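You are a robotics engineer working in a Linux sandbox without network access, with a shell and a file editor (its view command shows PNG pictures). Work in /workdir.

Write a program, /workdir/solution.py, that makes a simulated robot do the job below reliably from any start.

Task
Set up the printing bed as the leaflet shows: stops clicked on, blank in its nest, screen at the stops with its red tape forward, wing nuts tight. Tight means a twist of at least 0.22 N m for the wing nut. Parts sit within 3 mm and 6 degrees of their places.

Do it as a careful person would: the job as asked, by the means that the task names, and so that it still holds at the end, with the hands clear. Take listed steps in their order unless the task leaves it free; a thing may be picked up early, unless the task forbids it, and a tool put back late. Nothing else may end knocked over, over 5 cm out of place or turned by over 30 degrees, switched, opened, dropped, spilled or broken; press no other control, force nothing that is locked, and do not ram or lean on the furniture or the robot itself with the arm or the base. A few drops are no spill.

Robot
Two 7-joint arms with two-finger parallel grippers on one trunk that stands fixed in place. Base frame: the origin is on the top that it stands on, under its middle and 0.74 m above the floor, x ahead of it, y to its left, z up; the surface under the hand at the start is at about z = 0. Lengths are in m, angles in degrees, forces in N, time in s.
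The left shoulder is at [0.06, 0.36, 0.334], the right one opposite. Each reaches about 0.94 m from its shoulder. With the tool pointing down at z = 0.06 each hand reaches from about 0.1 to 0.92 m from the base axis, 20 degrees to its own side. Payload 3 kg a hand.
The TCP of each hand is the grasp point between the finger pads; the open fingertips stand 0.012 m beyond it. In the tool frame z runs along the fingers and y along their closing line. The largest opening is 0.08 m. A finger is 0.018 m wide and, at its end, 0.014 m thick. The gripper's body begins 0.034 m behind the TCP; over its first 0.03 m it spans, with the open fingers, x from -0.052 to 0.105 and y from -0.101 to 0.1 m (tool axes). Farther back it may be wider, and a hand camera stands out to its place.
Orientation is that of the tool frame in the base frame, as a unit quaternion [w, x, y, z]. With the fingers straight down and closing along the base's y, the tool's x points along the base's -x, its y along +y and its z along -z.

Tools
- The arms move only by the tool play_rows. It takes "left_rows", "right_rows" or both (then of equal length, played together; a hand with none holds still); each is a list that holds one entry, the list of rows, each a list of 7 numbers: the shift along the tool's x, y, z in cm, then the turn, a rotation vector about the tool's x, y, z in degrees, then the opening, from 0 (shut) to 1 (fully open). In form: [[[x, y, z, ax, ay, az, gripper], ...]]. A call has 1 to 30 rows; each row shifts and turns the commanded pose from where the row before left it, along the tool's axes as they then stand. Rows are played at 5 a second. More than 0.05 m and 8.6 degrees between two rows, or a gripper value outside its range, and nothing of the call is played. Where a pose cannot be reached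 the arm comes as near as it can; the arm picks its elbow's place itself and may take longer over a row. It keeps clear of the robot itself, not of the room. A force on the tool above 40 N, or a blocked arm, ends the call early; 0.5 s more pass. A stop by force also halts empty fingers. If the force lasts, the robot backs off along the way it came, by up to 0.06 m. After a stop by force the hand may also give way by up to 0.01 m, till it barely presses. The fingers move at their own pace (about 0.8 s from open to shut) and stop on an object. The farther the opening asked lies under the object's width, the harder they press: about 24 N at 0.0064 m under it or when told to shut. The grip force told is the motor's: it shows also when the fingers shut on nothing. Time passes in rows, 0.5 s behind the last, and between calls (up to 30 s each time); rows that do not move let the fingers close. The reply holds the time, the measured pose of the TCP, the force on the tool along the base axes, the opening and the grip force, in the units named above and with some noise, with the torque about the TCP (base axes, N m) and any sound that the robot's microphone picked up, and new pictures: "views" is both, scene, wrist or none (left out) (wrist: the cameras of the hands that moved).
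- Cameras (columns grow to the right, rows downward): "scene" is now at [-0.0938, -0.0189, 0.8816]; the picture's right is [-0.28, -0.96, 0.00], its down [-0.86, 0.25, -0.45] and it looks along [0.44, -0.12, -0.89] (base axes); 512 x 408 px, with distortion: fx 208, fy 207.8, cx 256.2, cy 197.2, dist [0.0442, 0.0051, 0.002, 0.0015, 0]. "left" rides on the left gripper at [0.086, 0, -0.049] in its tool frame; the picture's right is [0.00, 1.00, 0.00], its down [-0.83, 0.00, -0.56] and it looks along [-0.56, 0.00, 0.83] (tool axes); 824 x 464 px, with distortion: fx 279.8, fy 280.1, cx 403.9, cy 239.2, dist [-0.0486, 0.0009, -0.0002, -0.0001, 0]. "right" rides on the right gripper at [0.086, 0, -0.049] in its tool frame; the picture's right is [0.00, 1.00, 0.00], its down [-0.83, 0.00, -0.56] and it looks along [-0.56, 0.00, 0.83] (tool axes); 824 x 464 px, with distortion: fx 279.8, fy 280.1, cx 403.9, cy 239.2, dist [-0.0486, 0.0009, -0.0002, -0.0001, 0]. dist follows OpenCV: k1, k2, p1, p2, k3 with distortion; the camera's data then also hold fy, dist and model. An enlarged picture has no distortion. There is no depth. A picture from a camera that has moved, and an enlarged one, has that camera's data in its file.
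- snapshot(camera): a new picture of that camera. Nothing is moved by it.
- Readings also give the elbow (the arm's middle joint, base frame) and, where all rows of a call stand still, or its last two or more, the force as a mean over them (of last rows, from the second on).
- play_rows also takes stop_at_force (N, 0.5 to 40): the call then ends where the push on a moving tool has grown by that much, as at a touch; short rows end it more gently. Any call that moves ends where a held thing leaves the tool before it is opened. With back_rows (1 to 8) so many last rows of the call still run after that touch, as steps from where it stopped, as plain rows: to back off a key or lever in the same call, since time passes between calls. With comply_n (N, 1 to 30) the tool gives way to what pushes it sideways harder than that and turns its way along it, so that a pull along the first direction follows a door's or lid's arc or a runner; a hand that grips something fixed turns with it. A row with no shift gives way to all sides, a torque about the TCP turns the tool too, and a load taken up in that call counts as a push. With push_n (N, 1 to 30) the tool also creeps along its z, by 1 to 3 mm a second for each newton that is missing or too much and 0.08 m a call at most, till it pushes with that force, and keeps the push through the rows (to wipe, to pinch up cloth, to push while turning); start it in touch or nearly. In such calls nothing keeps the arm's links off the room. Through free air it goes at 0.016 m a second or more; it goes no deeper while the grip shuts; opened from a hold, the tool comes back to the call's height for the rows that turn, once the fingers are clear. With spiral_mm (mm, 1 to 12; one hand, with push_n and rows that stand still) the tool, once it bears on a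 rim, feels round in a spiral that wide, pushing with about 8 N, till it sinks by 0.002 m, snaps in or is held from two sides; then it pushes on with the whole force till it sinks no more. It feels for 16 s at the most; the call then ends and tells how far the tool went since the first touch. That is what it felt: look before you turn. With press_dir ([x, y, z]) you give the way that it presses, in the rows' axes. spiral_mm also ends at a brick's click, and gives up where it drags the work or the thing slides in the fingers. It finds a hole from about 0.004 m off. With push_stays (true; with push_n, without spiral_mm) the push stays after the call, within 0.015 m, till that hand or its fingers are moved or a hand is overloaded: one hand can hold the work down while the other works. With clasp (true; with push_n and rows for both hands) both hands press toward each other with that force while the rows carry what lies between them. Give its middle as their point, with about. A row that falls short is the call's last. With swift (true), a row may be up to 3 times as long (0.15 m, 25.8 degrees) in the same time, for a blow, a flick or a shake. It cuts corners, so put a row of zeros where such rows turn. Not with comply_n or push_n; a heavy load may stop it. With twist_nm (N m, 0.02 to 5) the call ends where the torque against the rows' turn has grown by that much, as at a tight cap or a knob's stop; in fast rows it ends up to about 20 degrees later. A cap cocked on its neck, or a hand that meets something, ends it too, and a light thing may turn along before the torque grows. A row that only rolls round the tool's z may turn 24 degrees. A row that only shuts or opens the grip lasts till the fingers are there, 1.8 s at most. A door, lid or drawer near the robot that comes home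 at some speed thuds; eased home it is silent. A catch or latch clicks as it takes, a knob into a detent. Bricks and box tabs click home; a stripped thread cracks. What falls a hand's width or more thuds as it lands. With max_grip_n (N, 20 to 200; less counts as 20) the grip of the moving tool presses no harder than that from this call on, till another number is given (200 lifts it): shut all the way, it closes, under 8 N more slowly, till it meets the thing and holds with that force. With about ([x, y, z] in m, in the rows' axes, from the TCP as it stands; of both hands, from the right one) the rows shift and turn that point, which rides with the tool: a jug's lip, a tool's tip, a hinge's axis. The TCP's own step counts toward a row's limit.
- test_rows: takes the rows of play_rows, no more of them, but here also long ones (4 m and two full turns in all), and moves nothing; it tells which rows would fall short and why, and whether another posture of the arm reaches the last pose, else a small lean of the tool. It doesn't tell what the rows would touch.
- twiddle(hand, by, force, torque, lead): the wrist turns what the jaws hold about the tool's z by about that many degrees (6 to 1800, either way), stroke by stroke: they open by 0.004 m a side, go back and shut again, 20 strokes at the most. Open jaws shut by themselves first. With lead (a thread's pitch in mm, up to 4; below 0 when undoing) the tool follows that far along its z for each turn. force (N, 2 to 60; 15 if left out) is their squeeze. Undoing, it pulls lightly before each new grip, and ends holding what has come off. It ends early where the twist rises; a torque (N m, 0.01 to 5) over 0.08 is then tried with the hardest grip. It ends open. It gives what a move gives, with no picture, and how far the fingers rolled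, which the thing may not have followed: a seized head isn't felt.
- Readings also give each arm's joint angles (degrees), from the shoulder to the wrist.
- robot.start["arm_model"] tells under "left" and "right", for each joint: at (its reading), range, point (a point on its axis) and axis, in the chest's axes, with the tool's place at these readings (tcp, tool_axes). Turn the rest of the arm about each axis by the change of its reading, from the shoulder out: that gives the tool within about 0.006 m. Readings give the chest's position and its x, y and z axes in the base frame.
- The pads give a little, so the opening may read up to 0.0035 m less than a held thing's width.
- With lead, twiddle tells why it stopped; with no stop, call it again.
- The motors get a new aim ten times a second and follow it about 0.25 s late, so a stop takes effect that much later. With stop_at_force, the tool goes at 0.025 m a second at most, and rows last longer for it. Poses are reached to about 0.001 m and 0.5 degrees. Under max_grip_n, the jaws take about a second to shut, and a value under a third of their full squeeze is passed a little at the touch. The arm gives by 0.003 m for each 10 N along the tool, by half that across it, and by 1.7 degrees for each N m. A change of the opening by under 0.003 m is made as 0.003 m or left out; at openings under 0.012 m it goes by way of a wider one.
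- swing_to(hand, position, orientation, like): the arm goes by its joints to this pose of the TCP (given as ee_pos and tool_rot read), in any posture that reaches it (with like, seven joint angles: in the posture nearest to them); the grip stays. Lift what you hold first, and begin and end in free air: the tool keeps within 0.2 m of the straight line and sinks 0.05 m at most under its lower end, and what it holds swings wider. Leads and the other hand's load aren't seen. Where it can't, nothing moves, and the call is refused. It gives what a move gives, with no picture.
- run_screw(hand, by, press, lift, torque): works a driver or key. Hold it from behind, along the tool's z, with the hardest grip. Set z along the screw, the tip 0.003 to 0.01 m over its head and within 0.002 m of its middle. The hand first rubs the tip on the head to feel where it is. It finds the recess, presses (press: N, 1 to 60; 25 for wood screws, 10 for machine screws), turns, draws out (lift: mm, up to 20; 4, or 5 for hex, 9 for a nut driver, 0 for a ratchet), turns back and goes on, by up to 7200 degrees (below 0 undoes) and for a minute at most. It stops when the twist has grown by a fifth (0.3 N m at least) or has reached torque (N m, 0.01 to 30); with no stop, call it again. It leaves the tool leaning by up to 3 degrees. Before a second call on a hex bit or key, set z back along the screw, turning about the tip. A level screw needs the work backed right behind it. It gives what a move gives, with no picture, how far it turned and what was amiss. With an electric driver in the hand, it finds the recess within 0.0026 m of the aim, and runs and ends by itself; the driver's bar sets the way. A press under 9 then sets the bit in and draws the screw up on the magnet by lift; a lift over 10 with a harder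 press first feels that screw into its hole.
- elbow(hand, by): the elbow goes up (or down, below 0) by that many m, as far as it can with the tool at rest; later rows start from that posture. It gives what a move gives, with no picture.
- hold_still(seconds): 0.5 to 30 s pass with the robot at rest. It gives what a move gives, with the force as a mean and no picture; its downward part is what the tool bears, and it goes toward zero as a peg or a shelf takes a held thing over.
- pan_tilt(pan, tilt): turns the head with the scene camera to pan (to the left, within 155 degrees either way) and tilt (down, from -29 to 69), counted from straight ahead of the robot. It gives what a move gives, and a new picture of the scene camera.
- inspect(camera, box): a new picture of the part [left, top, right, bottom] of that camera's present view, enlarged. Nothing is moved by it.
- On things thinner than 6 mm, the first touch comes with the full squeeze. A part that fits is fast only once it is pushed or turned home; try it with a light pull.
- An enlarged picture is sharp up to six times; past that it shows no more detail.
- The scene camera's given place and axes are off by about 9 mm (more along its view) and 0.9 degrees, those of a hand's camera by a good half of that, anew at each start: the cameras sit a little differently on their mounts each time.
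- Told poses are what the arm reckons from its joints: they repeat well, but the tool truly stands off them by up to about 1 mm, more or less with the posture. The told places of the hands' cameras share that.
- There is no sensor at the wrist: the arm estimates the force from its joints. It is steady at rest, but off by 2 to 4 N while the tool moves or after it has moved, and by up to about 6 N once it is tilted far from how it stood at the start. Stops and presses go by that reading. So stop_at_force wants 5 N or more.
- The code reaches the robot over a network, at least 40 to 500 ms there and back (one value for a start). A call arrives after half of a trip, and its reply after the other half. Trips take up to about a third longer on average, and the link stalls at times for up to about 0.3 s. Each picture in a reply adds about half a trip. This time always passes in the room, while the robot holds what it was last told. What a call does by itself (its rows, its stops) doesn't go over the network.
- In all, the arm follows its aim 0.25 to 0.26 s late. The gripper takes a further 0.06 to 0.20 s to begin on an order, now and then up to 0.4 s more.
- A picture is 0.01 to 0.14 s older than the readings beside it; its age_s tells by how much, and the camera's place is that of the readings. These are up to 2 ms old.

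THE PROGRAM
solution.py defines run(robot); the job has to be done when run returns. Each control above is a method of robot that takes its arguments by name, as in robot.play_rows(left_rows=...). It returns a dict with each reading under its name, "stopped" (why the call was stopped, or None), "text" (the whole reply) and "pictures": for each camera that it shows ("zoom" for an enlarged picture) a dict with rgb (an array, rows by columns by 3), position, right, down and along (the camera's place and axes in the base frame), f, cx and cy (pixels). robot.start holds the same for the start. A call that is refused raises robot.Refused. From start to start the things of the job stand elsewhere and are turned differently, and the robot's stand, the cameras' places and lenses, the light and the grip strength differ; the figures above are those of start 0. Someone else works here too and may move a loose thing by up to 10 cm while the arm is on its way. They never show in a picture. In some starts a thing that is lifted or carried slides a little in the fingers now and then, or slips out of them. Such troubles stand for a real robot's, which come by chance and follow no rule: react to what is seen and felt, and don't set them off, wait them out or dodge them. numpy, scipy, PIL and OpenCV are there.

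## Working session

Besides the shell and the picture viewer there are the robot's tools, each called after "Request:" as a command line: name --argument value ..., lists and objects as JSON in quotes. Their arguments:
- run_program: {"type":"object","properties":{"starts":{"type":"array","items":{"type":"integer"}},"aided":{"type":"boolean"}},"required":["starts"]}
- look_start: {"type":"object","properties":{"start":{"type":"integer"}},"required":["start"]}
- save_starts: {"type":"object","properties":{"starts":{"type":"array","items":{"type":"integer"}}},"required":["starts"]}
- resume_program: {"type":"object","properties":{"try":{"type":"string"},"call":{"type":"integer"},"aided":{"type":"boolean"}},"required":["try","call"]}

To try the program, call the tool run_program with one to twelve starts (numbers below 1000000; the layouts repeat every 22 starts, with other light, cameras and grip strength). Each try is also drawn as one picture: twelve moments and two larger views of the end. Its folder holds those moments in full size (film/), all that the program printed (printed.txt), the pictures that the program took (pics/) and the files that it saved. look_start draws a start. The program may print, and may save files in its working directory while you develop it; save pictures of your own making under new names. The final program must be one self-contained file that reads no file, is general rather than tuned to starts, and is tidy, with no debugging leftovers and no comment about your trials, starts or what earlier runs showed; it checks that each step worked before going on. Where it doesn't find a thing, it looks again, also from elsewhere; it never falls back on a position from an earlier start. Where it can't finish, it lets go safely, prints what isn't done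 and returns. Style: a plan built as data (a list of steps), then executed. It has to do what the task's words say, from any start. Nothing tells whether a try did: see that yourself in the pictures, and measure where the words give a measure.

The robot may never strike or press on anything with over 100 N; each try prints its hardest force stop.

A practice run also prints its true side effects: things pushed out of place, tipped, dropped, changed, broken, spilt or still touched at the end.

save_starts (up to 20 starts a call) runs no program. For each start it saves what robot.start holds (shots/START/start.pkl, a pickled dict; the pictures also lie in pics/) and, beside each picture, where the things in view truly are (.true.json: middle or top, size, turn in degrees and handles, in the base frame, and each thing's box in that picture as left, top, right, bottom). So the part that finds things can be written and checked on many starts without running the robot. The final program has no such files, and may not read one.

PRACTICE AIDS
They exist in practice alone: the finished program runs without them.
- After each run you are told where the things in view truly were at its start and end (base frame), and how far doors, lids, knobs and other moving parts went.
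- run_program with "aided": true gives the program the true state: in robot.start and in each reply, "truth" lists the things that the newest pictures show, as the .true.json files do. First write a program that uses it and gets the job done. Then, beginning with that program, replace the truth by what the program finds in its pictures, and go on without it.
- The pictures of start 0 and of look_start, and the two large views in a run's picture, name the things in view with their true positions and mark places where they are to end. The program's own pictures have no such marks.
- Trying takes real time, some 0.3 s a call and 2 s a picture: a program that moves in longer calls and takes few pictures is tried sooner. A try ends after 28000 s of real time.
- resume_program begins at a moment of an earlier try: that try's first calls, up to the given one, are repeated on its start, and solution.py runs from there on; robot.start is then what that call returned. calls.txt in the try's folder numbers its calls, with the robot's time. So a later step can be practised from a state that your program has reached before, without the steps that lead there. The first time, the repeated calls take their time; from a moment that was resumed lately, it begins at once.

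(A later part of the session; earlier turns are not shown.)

```bash
cd /workdir && cat src/50_plan.py src/60_crew.py
```

```text
# ---------------------------------------------------------------- choosing postures

MAST = np.array([[-0.005, 0, z] for z in np.arange(0.02, 0.9, 0.06)])


class Room:
    """All that the hands and arms have to keep clear of: the bench, boxes round known bodies, and the rest."""

    def __init__(self, bodies, land=None):
        self.land = land
        backs, halves = [inverse(shift(z=-0.5))], [[3, 3, 0.5]]
        for shape, pose in bodies + ([(land.walls, np.eye(4))] if land else []):
            for solid in shape.solids:
                low, high = solid.corners.min(0), solid.corners.max(0)
                backs.append(inverse(pose @ shift(*(low + high) / 2)))
                halves.append((high - low) / 2)
        self.backs, self.halves = np.array(backs), np.array(halves)

    def gaps(self, points):
        """Each point's distance from the nearest thing."""
        low, high = points.reshape(-1, 3).min(0), points.reshape(-1, 3).max(0)
        near = self.to_boxes((low + high) / 2, slice(None)) < np.linalg.norm(high - low) / 2 + 0.15
        near[0] = True
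        gaps = self.to_boxes(points, near).min(-1)
        return np.minimum(gaps, self.land.gaps(points)) if self.land else gaps

    def to_boxes(self, points, chosen):
        backs = self.backs[chosen]
        local = points @ backs[:, :3, :3].reshape(-1, 3).T + backs[:, :3, 3].ravel()
        beyond = np.abs(local.reshape(*points.shape[:-1], -1, 3)) - self.halves[chosen]
        return np.linalg.norm(np.maximum(beyond, 0), axis=-1) + np.minimum(beyond.max(-1), 0)


def skin(solids, spacing):
    """Points on the faces of these solids' bounding boxes."""
    points = []
    for solid in solids:
        low, high = solid.corners.min(0), solid.corners.max(0)
        grid = np.array(list(itertools.product(*(np.linspace(a, b, int((b - a) / spacing) + 2)
                                                 for a, b in zip(low, high)))))
        points.append(grid[(np.isclose(grid, low) | np.isclose(grid, high)).any(1)])
    return np.vstack(points)


@functools.lru_cache(maxsize=None)
def hand_skin(opening):
    solids = hand_shape(opening).solids
    return skin(solids[:4], 6 * MM), skin(solids[4:], 14 * MM)


def crowding(gaps, least, fade):
    """A cost that grows as the gaps close, and is endless under the least one."""
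    return np.where(gaps < least, np.inf, np.exp(-np.maximum(gaps - least, 0) / fade))


def carried(poses, points):
    return points @ poses[:, :3, :3].transpose(0, 2, 1) + poses[:, None, :3, 3]


def hand_cost(room, pose, opening):
    """How near the hand comes to things; the fingertips may all but touch what they stand over."""
    fingers, body = (moved(pose, points) for points in hand_skin(opening))
    fingers[:, 2] = np.maximum(fingers[:, 2] + 0.5 * MM, fingers[:, 2].min() + 0.8 * MM)
    return float(2 * crowding(room.gaps(fingers).min(), 0.3 * MM, 3 * MM)
                 + 3 * crowding(room.gaps(body).min(), 3 * MM, 8 * MM))


def arm_cost(arm, other, room, joints):
    """How near these postures come to the room, the robot itself and the joints' ends."""
    centres, radii = arm.chain.balls(joints)
    tool = arm.chain.forward(joints)[0]
    hand = carried(tool, np.array([[0, -75, -65], [0, 0, -65], [0, 75, -65], [90, 0, -68], [0, 0, -5]]) * MM)
    parts, sizes = np.concatenate([centres[:, 7:], hand], 1), np.r_[radii[7:], 0.04, 0.045, 0.04, 0.03, 0.025]
    far_centres, far_radii = other.chain.balls(other.home_joints[None])
    fixed = np.vstack([far_centres[0], MAST, moved(other.home, [0, 0, -0.05])])
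    fixed_sizes = np.r_[far_radii, np.full(len(MAST), 0.045), 0.11]
    to_robot = np.linalg.norm(parts[:, :, None] - fixed, axis=3) - sizes[:, None] - fixed_sizes
    to_self = np.linalg.norm(parts[:, 8:, None] - centres[:, None, :9], axis=3) - sizes[8:, None] - radii[:9]
    to_room = room.gaps(centres[:, 7:]) - radii[7:] - 0.01
    nearest = np.c_[to_robot.min((1, 2)), to_self.min((1, 2)), to_room.min(1)]
    return arm.chain.strain(joints) + 3 * crowding(nearest, 0, 0.015).sum(1)


def postures(arm, other, room, paths):
    """For each path of poses, the cost of the best way to follow it and the posture to begin in."""
    seeds = arm.chain.seeds(paths[:, -1])
    count = seeds.shape[1]
    goals = np.repeat(paths, count, 0)
    joints, fine = arm.chain.solve(goals[:, -1], seeds.reshape(-1, 7), 25, pull=0.02)
    cost = np.where(fine, 0.0, np.inf)
    for k in reversed(range(paths.shape[1])):
        live = np.flatnonzero(np.isfinite(cost))
        if len(live):
            joints[live], fine = arm.chain.solve(goals[live, k], joints[live], 6)
            here = np.where(fine, arm_cost(arm, other, room, joints[live]), np.inf)
            cost[live] = np.maximum(cost[live], here)
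    cost = (cost + 0.05 * np.abs(joints - arm.joints).max(1)).reshape(-1, count)
    return cost.min(1), joints.reshape(-1, count, 7)[np.arange(len(paths)), cost.argmin(1)]


def swing_is_clear(arm, other, room, start, end, load):
    """Whether the arm, the hand and the load's points stay clear while the joints go from start to end."""
    joints = np.linspace(start, end, 22)[1:-1]
    points = carried(arm.chain.forward(joints)[0], np.vstack([hand_skin(0.08)[1][::7], [0, 0, 0.012], *load]))
    return np.isfinite(arm_cost(arm, other, room, joints)).all() and room.gaps(points).min() > 0.02


# ---------------------------------------------------------------- moving about and keeping track

class Trouble(Exception):
    """Something did not go as planned; the step is to be taken up afresh."""


def hover(pose, height=0.14):
    """Above a pose, and a little back along the fingers if these lean."""
    back = Z - 0.5 * pose[:3, 2]
    return shift(*back / back[2] * height) @ pose


def around(point, radius):
    return point[0] - radius, point[0] + radius, point[1] - radius, point[1] + radius


class Bench:
    """The two arms and what is known of the bench."""

    WANTED = {SCREENS.name: 1, BLANKS.name: 1, STRAPS.name: 2, STOPS.name: 3, NUTS.name: 2}
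    SURE = 0.4

    def __init__(self, robot):
        self.arms = [Arm(robot, "left"), Arm(robot, "right")]
        self.skilled = []
        self.bed, self.built, self.land = None, BED, None
        self.loose, self.fixed = [], []

    def other(self, arm):
        return self.arms[arm is self.arms[0]]

    def bodies(self, but=None):
        bed = [] if self.bed is None else [(self.built, self.bed)]
        return bed + self.fixed + [(thing.kind.shape, thing.pose) for thing in self.loose if thing is not but]

    def room(self, but=None):
        return Room(self.bodies(but), self.land)

    def rate(self, arm, paths, openings, but=None):
        """The cost of each path, which begins in free air, and the posture to begin it in."""
        room, paths = self.room(but), np.array(paths)
        cost = np.array([max(hand_cost(room, pose, opening) for pose in path[min(1, len(path) - 1):])
                         for path, opening in zip(paths, np.broadcast_to(openings, len(paths)))])
        joints, live = np.zeros((len(paths), 7)), np.isfinite(cost)
        if live.any():
            strain, joints[live] = postures(arm, self.other(arm), room, paths[live])
            cost[live] += strain
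        return cost, joints

    def rise(self, arm):
        """Straight up out of the work, then on into free air."""
        missing = 0.17 - arm.aim[2, 3]
        if missing > 0.02:
            first = raised(arm.aim, min(0.04, missing / 2))
            arm.play(arm.line(arm.aim, first, 0.02) + arm.line(first, hover(first, 0.17 - first[2, 3])))

    def park(self, arm):
        if apart(arm.aim, arm.home)[0] > 0.01:
            self.rise(arm)
            if not arm.swing(arm.home, arm.home_joints):
                arm.move(raised(arm.aim, 0.12))
                if not arm.swing(arm.home, arm.home_joints):
                    raise Trouble(f"the {arm.name} arm finds no way up")

    def travel(self, arm, pose, joints, load=()):
        """To a pose in free air, by way of the arm's high resting place if the straight way is not clear."""
        other = self.other(arm)
        self.park(other)
        self.rise(arm)
        if not (swing_is_clear(arm, other, self.room(), arm.joints, joints, load) and arm.swing(pose, joints)):
            self.park(arm)
            if not arm.swing(pose, joints):
                raise Trouble(f"the {arm.name} arm finds no way there")

    def visit(self, arms, poses):
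        """Takes whichever arm suits best to the pose that suits it best; returns that arm or None."""
        rated = [(cost, joints, arm, pose) for arm in arms
                 for cost, joints, pose in zip(*self.rate(arm, [[pose] for pose in poses], 0.08), poses)]
        cost, joints, arm, pose = min(rated, key=lambda entry: entry[0])
        try:
            if np.isfinite(cost):
                self.travel(arm, pose, joints)
                arm.rest()
                return arm
        except Trouble:
            pass
        return None

    # ---- the bed

    def spot_bed(self, view, area):
        for _, point, yaw in sightings(view, BEDS, area, 0.3)[:3]:
            guess = flat(point[0], point[1], yaw) @ at(0, -12, 0)
            fit = Fit([view], self.built, guess, reaches=(16, 12, 8, 5, 3, 2))
            if fit.quality > 0.35:
                self.bed = fit.pose
                return True
        return False

    def find_bed(self):
        area = (0.05, 0.75, -1.0, 1.0)
        for arm in self.arms:
            self.park(arm)
        if any(self.spot_bed(arm.look(), area) for arm in self.arms):
            return
        for y in (0, 0.45, -0.45):
            arm = self.visit(self.arms, [tool_at((0.36, y, 0.45), 0, 20)])
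            if arm and self.spot_bed(arm.look(), area):
                return
        raise Trouble("the bed is not to be seen")

    def learn_camera(self, arm):
        """Looks at the bed from several sides, to learn how the camera truly sits on this hand."""
        views, mounts = [], []
        for yaw, pitch, distance in ((0, 34, 0.27), (-70, -8, 0.24), (0, -8, 0.22), (70, -8, 0.24), (170, 20, 0.22)):
            poses = []
            for swerve in (0, -25, 25):
                tool = tool_at((0, 0, 0), yaw + swerve, pitch)
                camera = tool @ arm.mount
                poses.append(shift(*moved(self.bed, [0, 0.012, 0.03]) - distance * camera[:3, 2] - camera[:3, 3]) @ tool)
            if self.visit([arm], [raised(pose, max(0, 0.17 - pose[2, 3])) for pose in poses]):
                views.append(arm.look())
                mounts.append(step_of(inverse(arm.pose @ arm.mount) @ views[-1].told))
        if len(views) >= 2:
            bed, fix, quality = calibrate(views, self.bed, 1.5 * MM if self.skilled else 20 * MM)
            if quality > 0.45:
                arm.mount, arm.fix = arm.mount @ nudge(np.mean(mounts, 0)), fix
                self.bed = flat(*bed[:2, 3], yaw_of(bed))
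                self.skilled.append(arm)

    def refit_bed(self, views, others=(), reaches=(4, 2.5, 1.2, 0.7)):
        """The bed's pose as these views show it; it is loose, and may have shifted."""
        others = [*others, *self.bodies()[1:]]
        fit = Fit(views, self.built, self.bed, np.array([0.01, 0.01, 0.0005, 0, 0, 0.1]), reaches, others=others)
        if fit.quality < 0.3:
            return None
        self.bed = flat(*fit.pose[:2, 3], yaw_of(fit.pose))
        return fit.pose

    # ---- the loose parts

    def supports(self, view, kind, point, yaw):
        """Frames on the known surfaces that the line of sight through the point may meet."""
        room, eye, frames = Room(self.bodies()), view.pose[:3, 3], []
        for level in np.array([0, BLOCK, PLATE, PLATE + 5, PADS + 1, RAIL + 0.5]) * MM:
            x, y, _ = eye + (point - eye) * (eye[2] - level - kind.patch[2] * MM) / (eye[2] - point[2])
            under, over = room.gaps(np.array([[x, y, level - 1 * MM], [x, y, level + 2 * MM]]))
            if under < 0.6 * MM and over > 0 or kind is BLANKS and level == BLOCK * MM:
                frames.append(flat(x, y, yaw, level))
        return frames

    def close_look(self, arm, thing):
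        size = np.hypot(*thing.kind.patch[:2]) * MM + 12 * MM
        return arm.look_at(moved(thing.frame, circle(0, 0, 0, size / MM, 8) * MM).tolist() + thing.corners.tolist())

    def count(self, kind):
        return sum(thing.kind is kind for thing in self.loose)

    def scan(self, arm, kinds, area, least):
        """Adds the parts of these kinds that the arm's camera shows in the area."""
        view = arm.look()
        for kind in kinds:
            known = self.bodies()[least < 0.4:]
            for _, point, yaw in sightings(view, kind, area, least, known)[:6]:
                if self.count(kind) >= self.WANTED[kind.name] - self.used(kind):
                    break
                frames = self.supports(view, kind, point, yaw)
                if not frames or self.is_known(kind, frames[0]):
                    continue
                close = self.close_look(arm, Thing(kind, kind.lies[0], frames[0]))
                thing = recognise(close, kind, frames, self.bodies())
                if thing.quality > self.SURE and not self.is_known(kind, thing.frame):
                    self.loose.append(thing)
        return view

    def used(self, kind):
        raise NotImplementedError

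    def is_known(self, kind, frame):
        raise NotImplementedError

    def lookouts(self, wide):
        """Poses that overlook the bench round the bed."""
        middle = self.bed[1, 3]
        stands = [(0.35, middle + side, 0.38, 0) for side in (0.28, 0, -0.3)]
        if wide:
            stands += [(0.3, middle + side, 0.3, yaw) for side, yaw in ((0.2, 180), (-0.25, 180), (-0.5, 0), (0.42, 0))]
        return [[tool_at(stand[:3], stand[3] + swerve, 22) for swerve in (0, -20, 20)] for stand in stands]

    def search_area(self):
        return 0.0, 0.72, self.bed[1, 3] - 0.66, self.bed[1, 3] + 0.62

    def survey(self):
        self.find_bed()
        for arm in sorted(self.arms, key=lambda arm: abs(arm.home[1, 3] - self.bed[1, 3])):
            self.learn_camera(arm)
        if not self.skilled:
            raise Trouble("neither camera shows the bed well")
        views = []
        for poses in self.lookouts(wide=False):
            arm = self.visit(self.skilled, poses)
            if arm:
                views.append(self.scan(arm, PARTS, self.search_area(), 0.5))
        self.land = Land(views, self.bodies())

    def seek(self, kind, near):
        """Looks for a part of this kind, first round the given point."""
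        for least, wide in ((0.5, False), (0.2, True), (0.07, True)):
            for poses in sorted(self.lookouts(wide), key=lambda poses: abs(poses[0][1, 3] - near[1])):
                arm = self.visit(self.skilled, poses)
                if arm:
                    self.scan(arm, [kind], self.search_area(), least)
                if self.count(kind):
                    return True
        return False
```

```bash
cd /workdir; cat dev/load.py dev/debug.py dev/devlib.py; cat dev/t_reach.py
```

```text
import glob,pickle,json,time,sys
for _f in sorted(glob.glob('/workdir/src/[0-8]*.py')): exec(compile(open(_f).read(),_f,'exec'))
np.set_printoptions(precision=3,suppress=True,linewidth=200)
class Fake:
    def __init__(s,n): s.start=pickle.load(open(f'/workdir/shots/{n}/start.pkl','rb'))
def truth(n):
    th={}
    for c in ['scene','left','right']:
        for t in json.load(open(f'/workdir/shots/{n}/pics/000_{c}.true.json'))['things']: th[(t['name'],tuple(t['centre']))]=t
    return list(th.values())
def surveys():
    out={}
    for f in sorted(glob.glob('/workdir/runs/01[01]_start*/survey.pkl')):
        out[int(f.split('start')[1].split('/')[0])]=pickle.load(open(f,'rb'))
    return dict(sorted(out.items()))
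def things_of(S):
    th={}
    for s in S:
        T=s[3] if isinstance(s[3],list) else s[3]['things']
        for t in T: th[(t['name'],tuple(t['centre']))]=t
    return list(th.values())
from PIL import Image
def loadpic(f):
    d=json.load(open(f+'.json')); d['rgb']=np.array(Image.open(f+'.png').convert('RGB')); return d
def overlay(v,items,gain=1.3,crop=None,scale=1,dots=4):
    im=np.clip(v.rgb*gain,0,255).astype(np.uint8)[...,::-1].copy()
    if scale!=1: im=cv2.resize(im,None,fx=scale,fy=scale,interpolation=cv2.INTER_CUBIC)
    cols=[(0,255,255),(0,255,0),(255,0,255),(255,255,0),(0,0,255)]
    allu=[]
    for k,(shape,pose) in enumerate(items):
        pts,_=shape.outline(moved(inverse(pose),v.pose[:3,3]),dots/v.scale(pose[:3,3])/scale)
        u=(v.project(moved(pose,pts))+0.5)*scale-0.5; u=u[(np.abs(u)<4000).all(1)]; allu.append(u)
        for q in u: cv2.circle(im,tuple((q*16).astype(int).tolist()),9,cols[k%5],-1,cv2.LINE_AA,4)
    if crop:
        c=np.vstack(allu).mean(0).astype(int); im=cv2.copyMakeBorder(im,crop,crop,crop,crop,cv2.BORDER_CONSTANT)
        c=np.clip(c,0,np.array(im.shape[1::-1])-2*crop); im=im[c[1]:c[1]+2*crop,c[0]:c[0]+2*crop]
    return im
def sheet(ims,cols,out='/tmp/m.png'):
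    h=max(i.shape[0] for i in ims);w=max(i.shape[1] for i in ims)
    W=np.zeros((h*((len(ims)+cols-1)//cols),w*cols,3),np.uint8)
    for k,i in enumerate(ims): W[k//cols*h:k//cols*h+i.shape[0],k%cols*w:k%cols*w+i.shape[1]]=i
    cv2.imwrite(out,W)


# ---- dev only
import os as _os, pickle as _pickle
np.set_printoptions(precision=2, suppress=True, linewidth=200)
_count = [0]
_names = {id(v): k for k, v in list(globals().items()) if isinstance(v, Shape)}
def _overlay(v, items, gain=1.2):
    im = np.clip(v.rgb * gain, 0, 255).astype(np.uint8)[..., ::-1].copy()
    for k, (shape, pose) in enumerate(items):
        pts, _ = shape.outline(moved(inverse(pose), v.pose[:3, 3]), 5 / v.scale(pose[:3, 3]))
        u = v.project(moved(pose, pts)); u = u[(np.abs(u) < 4000).all(1)]
        for q in u: cv2.circle(im, tuple((q * 16).astype(int).tolist()), 9, [(0, 255, 255), (0, 255, 0), (255, 0, 255)][k % 3], -1, cv2.LINE_AA, 4)
    return im
def show(v, items, name):
    _count[0] += 1
    cv2.imwrite(f"o{_count[0]:03}_{name}.jpg", _overlay(v, items), [cv2.IMWRITE_JPEG_QUALITY, 88])
def ps(pose):
    s = step_of(pose); return f"{s[:3]*1000} {np.degrees(s[3:])}"
def true_things(reply):
    t = reply["truth"]; return t if isinstance(t, list) else t["things"]


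def lying(x,y,yaw): return flat(x,y,yaw,7.5*MM)@turn(Y,90)@shift(z=-10.5*MM)
def at(x,y,z): return shift(x*MM,y*MM,z*MM)
def say(tag,r,a): print(tag,'|',(r['stopped'] or '')[:90],'|',a.pose[:3,3]*1000,'F',a.force.round(1),'T',a.torque,'w',round(a.width*1000,2),[l for l in r['text'].split('\n') if not l.startswith(('left','right','chest','head','time','stop'))])
IN_HAND=np.array([.003,.0003,.003,.01,.1,0.01])
class Dev:
    def __init__(s, robot):
        s.robot=robot; s.L,s.R=Arm(robot,'left'),Arm(robot,'right')
        s.T=true_things(robot.start)
        s.park={s.L:tool_at((0.38,0.36,0.62),0),s.R:tool_at((0.38,-0.36,0.62),0)}
        s.room=Room([]); s.on=[]
    def other(s,a): return s.R if a is s.L else s.L
    def go(s,a,path,room=None):
        o=s.other(a)
        if apart(o.pose,s.park[o])[0]>0.02:
            c,j=postures(o,a,s.room,np.array([[s.park[o]]])); o.swing(s.park[o],j[0,c[0].argmin()])
        c,j=postures(a,s.other(a),room or s.room,np.array([path])); k=c[0].argmin()
        ok=a.swing(path[0],j[0,k]); print('go',a.name,round(c[0,k],2),ok,np.degrees(a.joints).round()); return ok
    def best(s,a,poses):
        c,j=postures(a,s.other(a),s.room,np.array([[raised(p,0.13),p] for p in poses])); return c.min(1)
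    def calib(s,a,bed):
        views=[]
        c=moved(bed,[0,0.012,0.03])
        for yaw,pitch in ((0,15),(-80,5),(160*(1 if a is s.R else -1),15),(80,5)):
            t=tool_at((0,0,0),yaw,pitch); cam=t@a.mount
            p=shift(*(c-cam[:3,2]*0.23-cam[:3,3]))@t
            if s.go(a,[p]):
                a.rest(); v=a.look(); a.mount=inverse(a.pose)@v.told; views.append(v)
        bed,a.fix,q=calibrate(views,bed)
        print('calib',a.name,q,ps(bed),ps(a.fix)); s.bed=bed
        return bed
    def true_pose(s,t):
        if t['name']=='wing nut':
            return lying(*t['centre'][:2],t['yaw']-90) if t['tilt']>45 else flat(*t['centre'][:2],t['yaw']+90,t['foot_top_z'][0])
        return flat(*t['centre'][:2],t['yaw'],{'sign blank':0.0145}.get(t['name'],t['centre'][2]))
    def pick(s,a,name,shape,near,grasp,opening,lift=0.15):
        for k in range(3):
            g=near@grasp
            s.go(a,[raised(g,0.14),g]); a.opening=opening; a.move(raised(g,0.06))
            r=s.robot.snapshot(camera=a.name); v0=a.view(r['pictures'][a.name])
            t=min([t for t in true_things(r) if t['name']==name],key=lambda t:np.linalg.norm(np.array(t['centre'])-near[:3,3]))
            part=s.true_pose(t)
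            if shape is STOP: part=shift(*part[:3,3])
            far=apart(part,near); near=part
            if far[0]<0.01 and far[1]<10: break
            print('moved',far); a.move(raised(g,0.14))
        v=a.look_at(moved(part,shape.corners*1.2)); f=Fit([v],shape,part); part=f.pose if shape is not STOP else shift(*f.pose[:3,3]); show(v,[(shape,part)],'pick'); print(name,round(f.quality,2),f.count,ps(inverse(near)@part))
        g=part@grasp; a.move(raised(g,0.015)); a.creep(raised(g,0.007))
        say('down',a.creep(g,stop_at_force=12),a); held=inverse(a.pose)@part; say('grip',a.grip(0),a)
        say('up',a.move(raised(a.aim,lift)),a); say('rest',a.rest(),a)
        return held
    def line_up(s,a,shape,held,seat,gap,n=2):
        for k in range(n):
            v0=a.look(); v=a.look_at(np.vstack([moved(a.pose@held,shape.corners*1.2),moved(s.bed@seat,shape.corners)]))
            f=Fit([v],shape,v.tool@held,IN_HAND,(3,2,1.2,.6,.4),frame=v.tool); print('held',round(f.quality,2),f.count,ps(inverse(v.tool)@f.pose@inverse(held))); held=inverse(v.tool)@f.pose
            b=Fit([v0,v],BED,s.bed,np.array([.005,.005,.0005,0,0,.05]),(3,1.5,.8,.6),others=[(shape,f.pose)]+[(sh,s.bed@p) for sh,p in s.on]); 
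            print('bed',round(b.quality,2),b.count,ps(inverse(s.bed)@b.pose))
            show(v,[(shape,f.pose),(BED,b.pose)],'held')
            target=b.pose@seat
            if shape is STOP: goal=shift(*(target[:3,3]-f.pose[:3,3]))@v.tool
            else: goal=target@inverse(held)
            print('err',ps(inverse(a.pose)@raised(goal,gap+0.004*(n-k))))
            a.creep(raised(goal,gap+0.004*(n-1-k)))
        return held,goal,target
    def check(s,a,shape,target):
        a.move(raised(a.aim,0.05))
        v=a.look_at(moved(target,shape.corners*1.3)); f=Fit([v],shape,target,np.array([0.003,0.003,.001,0.01,0.01,0.1]),(3,2,1,.5),others=[(BED,s.bed)]); print('placed',round(f.quality,2),ps(inverse(target)@f.pose)); show(v,[(shape,f.pose)],'placed')
        a.move(raised(a.aim,0.1))
class Resumed:
    def __init__(s, robot, n=0):
        s.r=robot; st=_pickle.load(open(f'/workdir/shots/{n}/start.pkl','rb'))
        now=robot.hold_still(seconds=0.5)
        pics={c:robot.snapshot(camera=c)['pictures'][c] for c in ('left','right')}
        s.start={**st,**now,'pictures':{**st['pictures'],**pics},'truth':robot.snapshot(camera='scene').get('truth',[])}
    def __getattr__(s,k): return getattr(s.r,k)
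def fixof(v): return nudge(np.r_[np.array(v[:3])*MM,np.radians(v[3:])])
__name__='x'
exec(open('/workdir/dev/t_land.py').read())
Ss=surveys()
def hov(p): return [hover(raised(p,0.04),0.1),raised(p,0.04),p]
class B(Bench):
    pass
for n in range(22):
    T=truth(n); rb=Fake(n); b=B(rb)
    if n in Ss: arms,things,land,T=world(n,Ss[n])
    else: things=[true_thing(t) for t in T if t['name'] in KN]
    b.land=land; b.bed=[t for t in things if t.kind is BEDS][0].frame; b.loose=[t for t in things if t.kind is not BEDS]
    if n not in Ss: b.land=None
    out=[]; t0=time.time()
    for t in list(b.loose):
        if t.kind is NUTS: b.loose=[x for x in b.loose if x.kind is NUTS]
        res={}
        for a in b.arms:
            G=t.lie.grasps; c,j=b.rate(a,[hov(t.frame@g.tool) for g in G],[g.gape for g in G],t)
            for g,ci in zip(G,c):
                key=g.use
                if ci+g.cost<res.get(key,(np.inf,))[0]: res[key]=(ci+g.cost,a.name[0])
        main=res.get('fit',res.get('right',(np.inf,'')))
        if main[0]>4.5 or t.kind is NUTS: out.append(f"{t.kind.name[:5]}{np.round(t.frame[:2,3],2)} {main[0]:.1f}{main[1]}/{res.get('shunt',(np.inf,''))[0]:.1f}{res.get('shunt',(np.inf,''))[1]}")
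    print(n,round(time.time()-t0),*out,sep='  ')
```

```bash
cd /workdir && cat dev/x3.py dev/x4.py dev/x5.py; ls runs; head -30 /tmp/all.txt
```

```text
def run(robot):
    d=Dev(robot); L,R=d.L,d.R
    t=[t for t in d.T if t['name']=='printing bed'][0]; bed=flat(*t['centre'][:2],t['yaw'])@shift(y=-0.012)
    bed=d.calib(R,bed); bed=d.calib(L,bed)
    a=L
    stops=[t for t in d.T if t['name']=='register stop']
    for t,pin in zip(stops,PINS):
        grasp=tool_at((0,0,0.009),-30); seat=at(*pin,PLATE+10)
        held=d.pick(a,'register stop',STOP,shift(*t['centre']),grasp,0.04)
        goal=shift(*(bed@seat)[:3,3])@grasp
        d.go(a,[raised(goal,0.13),goal]); a.move(raised(goal,0.022))
        held,goal,target=d.line_up(a,STOP,held,seat,0.018,1)
        a.creep(raised(goal,0.015)); say('in',a.creep(raised(goal,0.002),stop_at_force=12),a)
        for depth in (2,4,6,8):
            r=a.move(raised(goal,-depth*MM),0.002); say(f'press {depth} {(a.pose[2,3]-goal[2,3])*1000:.1f}',r,a)
            if 'snap' in r['text']: break
        a.move(goal); a.grip(0.035); d.check(a,STOP,target); d.on.append((STOP,seat))
    def simple(a,name,shape,t,grasps,opening,seat,gap,release):
        part=d.true_pose(t); c=d.best(a,[part@g for g in grasps])+d.best(a,[bed@seat@inverse(inverse(g)) for g in grasps]); grasp=grasps[c.argmin()]
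        held=d.pick(a,name,shape,part,grasp,opening)
        goal=bed@seat@inverse(held)
        d.go(a,[raised(goal,0.13),goal]); a.move(raised(goal,gap+0.008))
        held,goal,target=d.line_up(a,shape,held,seat,gap)
        a.creep(raised(goal,gap-0.003)); r=a.creep(raised(goal,-0.002),stop_at_force=8); say(f'in {(a.pose[2,3]-goal[2,3])*1000:.1f}',r,a)
        a.grip(release); d.check(a,shape,target); d.on.append((shape,seat))
    T=lambda n:[t for t in d.T if t['name']==n]
    simple(L,'sign blank',BLANK,T('sign blank')[0],[tool_at((0,0,0.0098),y) for y in (0,180)],0.075,at(0,0,PLATE+2.5),0.008,0.068)
    simple(R,'printing screen',SCREEN,T('printing screen')[0],[tool_at((0,-0.056,0.006),y) for y in (0,180)],0.04,at(0,0,PADS+10),0.024,0.034)
    for t,st in zip(T('clamp strap'),STUDS):
        simple(L,'clamp strap',STRAP,t,[tool_at((0,0,0.009),y) for y in (90,-90)],0.05,at(*st,RAIL+5.5),0.032,0.04)
def run(robot):
    robot=Resumed(robot); d=Dev(robot); L,R=d.L,d.R
    R.fix=fixof([-1.67,-0.09,-2.76,-0.14,0.24,0.06]); L.fix=fixof([-1.57,1.1,1.56,-0.2,-0.45,0.12])
    d.bed=flat(0.3425,-0.1285,-90.3); d.on=[(SCREEN,at(0,0,PADS+10))]+[(STRAP,at(*s,RAIL+5.5)) for s in STUDS]
    a=R; near=lying(0.298,-0.373,-73)
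    g=tool_at(moved(near,[0,0,0.015])+[0,0,0.009],-73,45); grasp=inverse(near)@g
    print('costs',d.best(R,[g]),d.best(L,[g]))
    held=d.pick(a,'wing nut',NUT,near,grasp,0.056,lift=0.06)
    v=a.look_at(moved(a.pose@held,NUT.corners*1.2)); f=Fit([v],NUT,v.tool@held,IN_HAND,(3,2,1.2,.6,.4),frame=v.tool); print('held',round(f.quality,2),f.count,ps(inverse(v.tool)@f.pose@inverse(held))); held=inverse(v.tool)@f.pose; show(v,[(NUT,f.pose)],'held')
    a.move(raised(a.aim,0.08))
    spots=[tool_at((0.42,-0.42,0.02),y,-25) for y in range(-180,180,30)]; c=d.best(a,spots); print(c.round(1)); goal=spots[c.argmin()]
    goal=raised(goal,-moved(goal@held,NUT.corners)[:,2].min())
    d.go(a,[raised(goal,0.13),goal]); a.move(raised(goal,0.012))
    v=a.look_at(moved(a.pose@held,NUT.corners*1.2)); f=Fit([v],NUT,v.tool@held,IN_HAND,(3,2,1.2,.6,.4),frame=v.tool); print('held',round(f.quality,2),f.count,ps(inverse(v.tool)@f.pose@inverse(held))); held=inverse(v.tool)@f.pose; show(v,[(NUT,f.pose)],'held')
    goal=raised(goal,-moved(goal@held,NUT.corners)[:,2].min())
    say('down',a.creep(raised(goal,0.0003),stop_at_force=8),a); print(ps(a.pose@held))
    a.grip(0.056); near=flat(*(a.pose@held)[:2,3],yaw_of(a.pose@held))
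    a.move(raised(a.aim,0.04)); v=a.look_at(moved(near,NUT.corners*1.5)); f=Fit([v],NUT,near); print('stands',f.quality,ps(f.pose)); show(v,[(NUT,f.pose)],'stands'); near=f.pose
    a.move(raised(a.aim,0.1))
    grasps=[tool_at((0,0,0.019),y) for y in (0,180)]; grasp=grasps[d.best(a,[near@g for g in grasps]).argmin()]
    g=near@grasp; d.go(a,[raised(g,0.14),g]); a.move(raised(g,0.04))
    v=a.look_at(moved(near,NUT.corners*1.5)); f=Fit([v],NUT,near); print('stands',f.quality,ps(f.pose)); show(v,[(NUT,f.pose)],'stands'); near=f.pose
    g=near@grasp; a.move(raised(g,0.015)); a.creep(raised(g,0.007)); say('down',a.creep(g,stop_at_force=12),a); held=inverse(a.pose)@near; say('grip',a.grip(0),a)
    a.move(raised(a.aim,0.15))
    seat=at(*STUDS[1],STUD_TOP)
    goals=[d.bed@seat@turn(Z,y)@inverse(held) for y in range(0,360,30)]
    c,j=postures(a,L,d.room,np.array([[raised(p,0.08),p,p@turn(Z,90),p@turn(Z,180)] for p in goals])); print(c.min(1).round(1)); k=np.unravel_index(c.argmin(),c.shape); print(np.degrees(j[k]).round())
    goal=goals[k[0]]; seat=seat@turn(Z,30*k[0]); a.swing(raised(goal,0.08),j[k]); a.move(raised(goal,0.014))
    held,goal,target=d.line_up(a,NUT,held,seat,0.006)
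    print('goal',ps(goal)); print(repr(goal)); print(repr(held))
    a.creep(raised(goal,0.003))
    for k in range(6):
        r=a.move(raised(a.aim,-0.0015)); say(f'in {(a.pose[2,3]-goal[2,3])*1000:.1f}',r,a)
        if a.force[2]>7: break
    v=a.look_at(moved(target,NUT.corners*1.6)); show(v,[(NUT,a.pose@held)],'on')
def run(robot):
    robot=Resumed(robot); d=Dev(robot); L,R=d.L,d.R
    R.fix=fixof([-1.67,-0.09,-2.76,-0.14,0.24,0.06]); a=R; a.opening=0
    def state():
        r=robot.snapshot(camera='right'); T=true_things(r); return [(t['centre'],t['yaw']) for t in T if t['name'] in('printing bed',) or t['name']=='wing nut' and t['centre'][2]>0.03]
    def tq(n=4):
        T=[]
        for k in range(n): a.read(robot.hold_still(seconds=0.5)); T.append(a.torque)
        return np.mean(T,0)[2].round(2)
    a.grip(0.05); a.play([a.row(turn(Z,-20))]*10); a.rest(); print(state(),np.degrees(a.joints),yaw_of(a.pose))
    nut=flat(0.415,-0.191,62+90,0.058)
    v=a.look_at(moved(nut,NUT.corners*1.5)); f=Fit([v],NUT,nut,np.array([.003,.003,.001,0,0,.2])); print(f.quality,ps(f.pose)); nut=f.pose; show(v,[(NUT,nut)],'n')
    g=min([nut@tool_at((0,0,0.019),y) for y in (90,-90)],key=lambda g:apart(g,a.pose)[1]); print(yaw_of(g),yaw_of(a.pose))
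    a.move(g); a.creep(g); a.creep(g)
    print('open',tq(),np.degrees(a.joints)); a.grip(0); print('shut',tq(),a.width,state()); y0=yaw_of(a.pose)
    for k in range(20):
        r=a.play([a.row(turn(Z,7))]); h=[l for l in r['text'].split('\n') if 'heard' in l]; print(7*k+7,round((y0-yaw_of(a.pose))%360,1),tq(),a.force.round(1),a.width,state(),h)
003_start0
004_start0
005_start0
006_start0
007_start0
008_start0
009_start0
010_start0
010_start1
010_start2
010_start3
010_start4
010_start5
011_start10
011_start12
011_start15
011_start19
011_start20
011_start6
011_start7
011_start9
012_start0
013_start0
014_start0
015_start0
016_start0
017_start0
018_start0
== 0 [0.4846, 0.0167, 0.33] [0.4648, -0.3297, 0.2648] [-16.0, 63.1] [-0.0, 0.0001, 0.3341]
   clamp strap [0.163, -0.073, 0.005] [0.024, 0.06, 0.01] -144.0 0
   clamp strap [0.477, 0.141, 0.005] [0.024, 0.06, 0.01] -77.0 0
   printing bed [0.355, -0.13, 0.037] [0.28, 0.21, 0.074] -90.0 0
   printing leaflet [0.655, -0.19, 0.133] [0.42, 0.193, 0.265] -88.0 0
   printing screen [0.423, -0.454, 0.01] [0.19, 0.13, 0.02] -95.0 0
   register stop [0.221, 0.015, 0.01] [0.018, 0.018, 0.02] -12.0 0
   register stop [0.355, 0.099, 0.01] [0.018, 0.018, 0.02] 99.0 0
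   register stop [0.482, 0.203, 0.01] [0.018, 0.018, 0.02] -82.0 0
   sign blank [0.248, 0.138, 0.015] [0.12, 0.055, 0.005] -63.0 0
   wing nut [0.202, -0.206, 0.008] [0.036, 0.015, 0.021] -52.0 90
   wing nut [0.298, -0.373, 0.008] [0.036, 0.015, 0.021] 17.0 90
== 1 [0.5525, 0.0051, 0.3473] [0.4778, -0.4521, 0.3371] [-14.9, 62.0] [-0.0, -0.0001, 0.3341]
   clamp strap [0.282, 0.255, 0.005] [0.024, 0.06, 0.01] -22.0 0
   clamp strap [0.376, 0.178, 0.005] [0.024, 0.06, 0.01] 131.0 0
   printing bed [0.355, -0.13, 0.037] [0.28, 0.21, 0.074] -90.0 0
   printing leaflet [0.642, -0.017, 0.133] [0.42, 0.193, 0.265] -80.0 0
   printing screen [0.438, -0.44, 0.01] [0.19, 0.13, 0.02] -121.0 0
   register stop [0.381, 0.1, 0.01] [0.018, 0.018, 0.02] -50.0 0
   register stop [0.436, 0.087, 0.01] [0.018, 0.018, 0.02] 101.0 0
   register stop [0.464, 0.184, 0.01] [0.018, 0.018, 0.02] -105.0 0
   sign blank [0.251, 0.137, 0.015] [0.12, 0.055, 0.005] -76.0 0
   wing nut [0.263, -0.373, 0.008] [0.036, 0.015, 0.021] 89.0 90
== 2 [0.5244, 0.0186, 0.3044] [0.4372, -0.3002, 0.3421] [-13.3, 61.5] [-0.0001, 0.0, 0.3341]
   clamp strap [0.44, 0.137, 0.005] [0.024, 0.06, 0.01] 17.0 0
   clamp strap [0.526, 0.092, 0.005] [0.024, 0.06, 0.01] -33.0 0
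   printing bed [0.334, -0.082, 0.037] [0.28, 0.21, 0.074] 10.0 0
   printing leaflet [0.679, -0.08, 0.133] [0.42, 0.193, 0.265] -90.0 0
   printing screen [0.394, -0.406, 0.01] [0.19, 0.13, 0.02] 83.0 0
   register stop [0.364, 0.082, 0.01] [0.018, 0.018, 0.02] -88.0 0
```

View /workdir/start0/pics/000_scene.png

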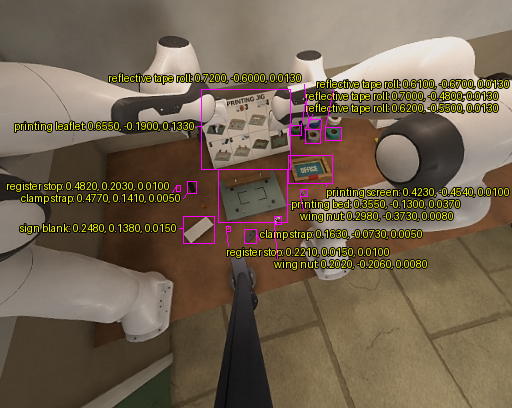

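```bash
cd /workdir && cut -c1-170 runs/013_start0/printed.txt | grep -v '^go' | head -120; ls -la --time-style=full-iso runs/011_start*/survey.pkl | awk '{print $7,$9}'
```

```text
calib right 0.8023626609308467 [ 343.31 -130.17    0.16] [ -0.01  -0.07 -89.54] [-1.67 -0.09 -2.76] [-0.14  0.24  0.06]
calib left 0.7337061446135674 [ 342.52 -129.3    -0.22] [ -0.    -0.04 -90.58] [-1.57  1.1   1.56] [-0.2  -0.45  0.12]
register stop 0.9 343 [-0.94  1.12  0.  ] [0. 0. 0.]
down |  | [219.5  16.6  18.7] F [-0.2 -0.5  3.6] T [0.06 0.02 0.09] w 40.0 []
grip |  | [219.8  16.8  18.7] F [ 1.6 -0.4  3.1] T [0.03 0.16 0.15] w 16.3 []
up |  | [219.2  17.1 168.4] F [-1.4 -2.7  1.5] T [ 0.23 -0.17  0.03] w 16.3 []
rest |  | [219.4  16.8 168.3] F [-1.4 -2.6  1.6] T [ 0.23 -0.17  0.03] w 16.3 []
held 0.83 168 [-0.41  0.36  0.24] [ 0.25  0.42 -0.02]
bed 0.56 1162 [-0.79 -1.35  0.56] [0.   0.   0.22]
err [ 3.42 -0.18 -0.15] [-0.15 -0.1  -0.08]
in | stopped in row 2 (left hand): the force on the tool changed by as much as was asked; the c | [340.6 -23.7  53.5] F [ 0.2 -1.4  1.5] T [0.08 0.1  0.03] w 16.3 []
press 2 0.2 |  | [341.6 -24.5  40.4] F [ 2.  -5.9  8.5] T [0.21 0.15 0.15] w 16.3 []
press 4 0.1 |  | [341.6 -24.5  40.3] F [ 0.9 -4.4 12.8] T [0.23 0.16 0.15] w 16.3 []
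press 6 -0.6 |  | [341.3 -24.6  39.6] F [ 0.7 -3.1 15.6] T [0.24 0.08 0.04] w 16.3 ['heard: snap']
placed 0.92 [0.11 0.04 0.04] [0.14 0.05 0.13]
register stop 0.85 342 [-0.73  1.13  0.  ] [0. 0. 0.]
down |  | [354.4  99.4  19.3] F [-1.5 -0.8  0.7] T [ 0.14 -0.07  0.1 ] w 40.4 []
grip |  | [354.3  99.6  19.2] F [-1.5 -0.8  0.8] T [ 0.15 -0.07  0.1 ] w 17.3 []
up |  | [354.1 100.  168.9] F [-0.6 -1.7  0.7] T [0.19 0.05 0.07] w 17.3 []
rest |  | [354.2  99.8 169.3] F [-0.1 -2.4  0.2] T [0.24 0.09 0.1 ] w 17.3 []
held 0.98 184 [-0.6  -0.27  0.1 ] [ 0.01  0.13 -0.  ]
bed 0.59 676 [ 0.16  0.95 -0.18] [0.   0.   0.09]
err [-0.94 -0.32  0.35] [-0.19 -0.09 -0.07]
in |  | [268.7 -69.6  42. ] F [-3.6 -2.2  2.2] T [ 0.16 -0.06  0.06] w 17.3 []
press 2 1.1 |  | [268.8 -69.5  41. ] F [-3.7 -2.2  9.3] T [0.17 0.03 0.15] w 17.3 []
press 4 0.9 |  | [268.8 -69.6  40.8] F [-4.6 -0.7 14.2] T [0.19 0.05 0.14] w 17.3 []
press 6 0.2 |  | [268.7 -69.5  40.1] F [-5.3  0.5 18.1] T [ 0.36 -0.08  0.12] w 17.3 []
press 8 0.1 |  | [268.7 -69.5  40. ] F [-5.9  2.1 22.2] T [ 0.45 -0.11  0.15] w 17.3 []
placed 0.92 [-0.78 -1.26  1.53] [ 0.09  0.08 -0.32]
register stop 0.85 342 [-0.83  0.35  0.  ] [0. 0. 0.]
down |  | [481.1 203.1  19.9] F [-0.9 -1.4  1.2] T [ 0.06 -0.05  0.12] w 40.2 []
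grip |  | [481.1 203.   19.4] F [-0.3 -1.2  1.1] T [0.1  0.11 0.08] w 17.3 []
up |  | [481.2 203.1 169.7] F [-0.9 -0.8 -1.6] T [0.17 0.01 0.07] w 17.3 []
rest |  | [481.1 203.  169.2] F [-1.  -0.8 -1.7] T [0.18 0.01 0.07] w 17.3 []
held 0.98 185 [-1.07 -0.02 -0.75] [0.15 0.15 0.  ]
bed 0.6 994 [-0.07  0.21  0.41] [-0.   -0.   -0.19]
err [ 0.95  0.02 -0.73] [-0.15 -0.15 -0.12]
in |  | [ 266.5 -188.2   43.9] F [-1.  -4.9  4.4] T [0.12 0.01 0.15] w 17.3 []
press 2 0.7 |  | [ 266.8 -188.1   41. ] F [-0.2 -4.   5.9] T [0.16 0.01 0.07] w 17.3 []
press 4 0.4 |  | [ 266.9 -188.2   40.7] F [-1.4 -2.8  9.3] T [ 0.25 -0.12  0.12] w 17.3 []
press 6 -0.0 |  | [ 267.2 -188.8   40.3] F [-2.1 -1.3 13.7] T [ 0.27 -0.13  0.12] w 17.3 []
press 8 -3.0 |  | [ 267.4 -189.    37.3] F [-0.9 -1.2 12. ] T [0.21 0.19 0.22] w 16.3 ['heard: snap']
placed 0.93 [-1.53 -0.86 -0.4 ] [ 0.14  0.07 -0.4 ]
sign blank 0.94 323 [-0.55 -0.18  0.  ] [ 0.    0.   -0.25]
down |  | [247.3 139.5  24.3] F [ 0.  -0.4  1.5] T [ 0.19 -0.03  0.19] w 75.3 []
grip |  | [247.3 139.4  24.3] F [-0.  -0.4  1.5] T [ 0.17 -0.03  0.19] w 54.0 []
up |  | [247.1 139.3 174.4] F [ 1.9 -2.1 -0.9] T [0.35 0.33 0.07] w 54.0 []
rest |  | [247.3 139.1 174.6] F [ 1.9 -2.  -0.9] T [0.33 0.31 0.06] w 54.0 []
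held 0.97 334 [-0.82  0.34  0.45] [-0.24  0.09  0.03]
bed 0.65 1085 [-1.27 -0.01 -0.24] [-0.   -0.   -0.55]
err [ 2.4  -0.89 -0.29] [ 0.43 -0.05  0.3 ]
held 0.98 341 [-0.02  0.03  0.01] [0.08 0.01 0.  ]
bed 0.65 1045 [-1.47  0.01 -0.15] [-0.   -0.   -0.61]
err [ 0.35  0.34 -0.28] [-0.21 -0.29  0.36]
in 1.1 | stopped in row 1 (left hand): the force on the tool changed by as much as was asked; the c | [ 342.6 -126.1   34.5] F [ 0.5 -2.5  1.7] T [0.03 0.15 0.11] w 54.0 
placed 0.97 [-0.82 -0.    0.2 ] [0.06 0.02 0.18]
printing screen 0.65 687 [-0.41  0.24  0.  ] [0.   0.   0.31]
down |  | [ 366.8 -449.6   15.9] F [-0.6 -2.5  1.2] T [0.19 0.01 0.12] w 40.0 []
grip |  | [ 366.9 -449.6   15.8] F [-0.7 -2.5  1.6] T [ 0.37 -0.12  0.14] w 17.8 []
up |  | [ 366.6 -449.8  165.3] F [ 0.2 -1.6 -3.3] T [ 0.06 -0.02 -0.04] w 17.8 []
rest |  | [ 366.7 -449.8  166. ] F [ 0.3 -1.7 -3.2] T [0.2  0.14 0.06] w 17.8 []
held 0.59 635 [-0.29 -0.46  1.47] [-0.46 -0.06 -0.33]
bed 0.25 911 [ 0.87 -0.8  -0.66] [0.   0.   0.34]
err [-0.75 -0.14 -1.07] [0.13 0.04 0.01]
held 0.59 637 [ 0.15 -0.43 -1.25] [ 0.55 -0.    0.04]
bed 0.31 676 [ 1.61 -0.92 -1.29] [0.   0.   0.34]
err [-1.25 -0.02  1.6 ] [-0.42  0.04 -0.04]
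in 1.2 | stopped in row 3 (right hand): the force on the tool changed by as much as was asked; the  | [ 286.1 -130.7   43.6] F [-0.3  0.1 -0.8] T [-0.06  0.03  0.  ] w 17
placed 0.68 [-0.42  0.34  1.32] [-0.13 -0.07 -0.05]
clamp strap 0.68 336 [ 0.14 -1.26  0.  ] [ 0.   0.  -0.7]
down |  | [162.1 -72.3  13.8] F [ 0.4 -2.1  0.4] T [ 0.15  0.13 -0.01] w 49.9 []
grip |  | [162.1 -71.9  13.8] F [-0.1 -1.6  1.5] T [ 0.08 -0.11  0.09] w 23.4 []
up |  | [161.7 -71.8 163.7] F [-0.5 -1.5 -1.4] T [0.19 0.01 0.08] w 23.4 []
rest |  | [162.  -72.2 163.7] F [-0.8 -1.4 -0.8] T [0.13 0.02 0.1 ] w 23.4 []
held 0.91 237 [-1.81  0.11  0.84] [-0.27 -0.23  0.72]
bed 0.57 807 [-3.21 -1.68 -0.34] [-0.  -0.  -0.6]
err [ 2.6   2.63 -0.59] [ 0.2   0.42 -0.  ]
held 0.9 247 [-0.   -0.03 -0.01] [-0.09 -0.02  0.06]
bed 0.57 781 [-3.1  -1.5  -0.27] [-0.   -0.   -0.54]
err [-0.06 -0.94  0.05] [-0.05 -0.24 -0.23]
in -0.1 | stopped in row 4 (left hand): the force on the tool changed by as much as was asked; the c | [419.2 -68.5  61.6] F [-1.5 -1.8  3.6] T [ 0.14 -0.12  0.11] w 23.4
placed 0.85 [ 0.23 -0.41  0.05] [-0.15  0.1   0.09]
clamp strap 0.69 335 [-1.25 -0.94  0.  ] [ 0.    0.   -1.07]
down |  | [475.4 141.9  14. ] F [ 2.1 -0.8  1.1] T [0.17 0.22 0.1 ] w 50.4 []
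grip |  | [475.4 142.2  13.4] F [ 0.8 -1.2  1. ] T [0.22 0.08 0.12] w 23.4 []
up |  | [475.6 142.4 164.1] F [ 1.4 -0.6 -0.5] T [ 0.06  0.12 -0.04] w 23.4 []
rest |  | [475.6 142.3 163.6] F [ 0.2 -0.5 -0.7] T [ 0.02 -0.03 -0.02] w 23.4 []
held 0.91 238 [-1.44  0.27  0.09] [-0.12 -0.01  0.76]
bed 0.62 803 [-2.62 -0.4  -0.06] [-0.   -0.   -0.59]
err [ 2.58  1.68 -0.15] [ 0.24 -0.03 -0.06]
held 0.92 245 [-0.07 -0.01  0.04] [ 0.01 -0.04 -0.01]
bed 0.64 779 [-2.74 -0.42 -0.13] [-0.   -0.   -0.58]
err [ 0.15  0.13 -0.24] [-0.35  0.24 -0.07]
in -0.1 |  | [ 417.8 -188.6   61.2] F [ 2.  -3.   3.5] T [ 0.2  -0.01  0.07] w 23.4 []
placed 0.81 [-0.18  0.04 -0.24] [-0.16  0.08  0.18]
20:34:45.693080240 runs/011_start10/survey.pkl
20:34:50.304032560 runs/011_start12/survey.pkl
20:34:44.760032809 runs/011_start15/survey.pkl
20:35:07.919258264 runs/011_start19/survey.pkl
20:35:13.555050035 runs/011_start20/survey.pkl
20:35:07.961624889 runs/011_start6/survey.pkl
20:35:11.047222222 runs/011_start7/survey.pkl
20:34:48.336272604 runs/011_start9/survey.pkl
```

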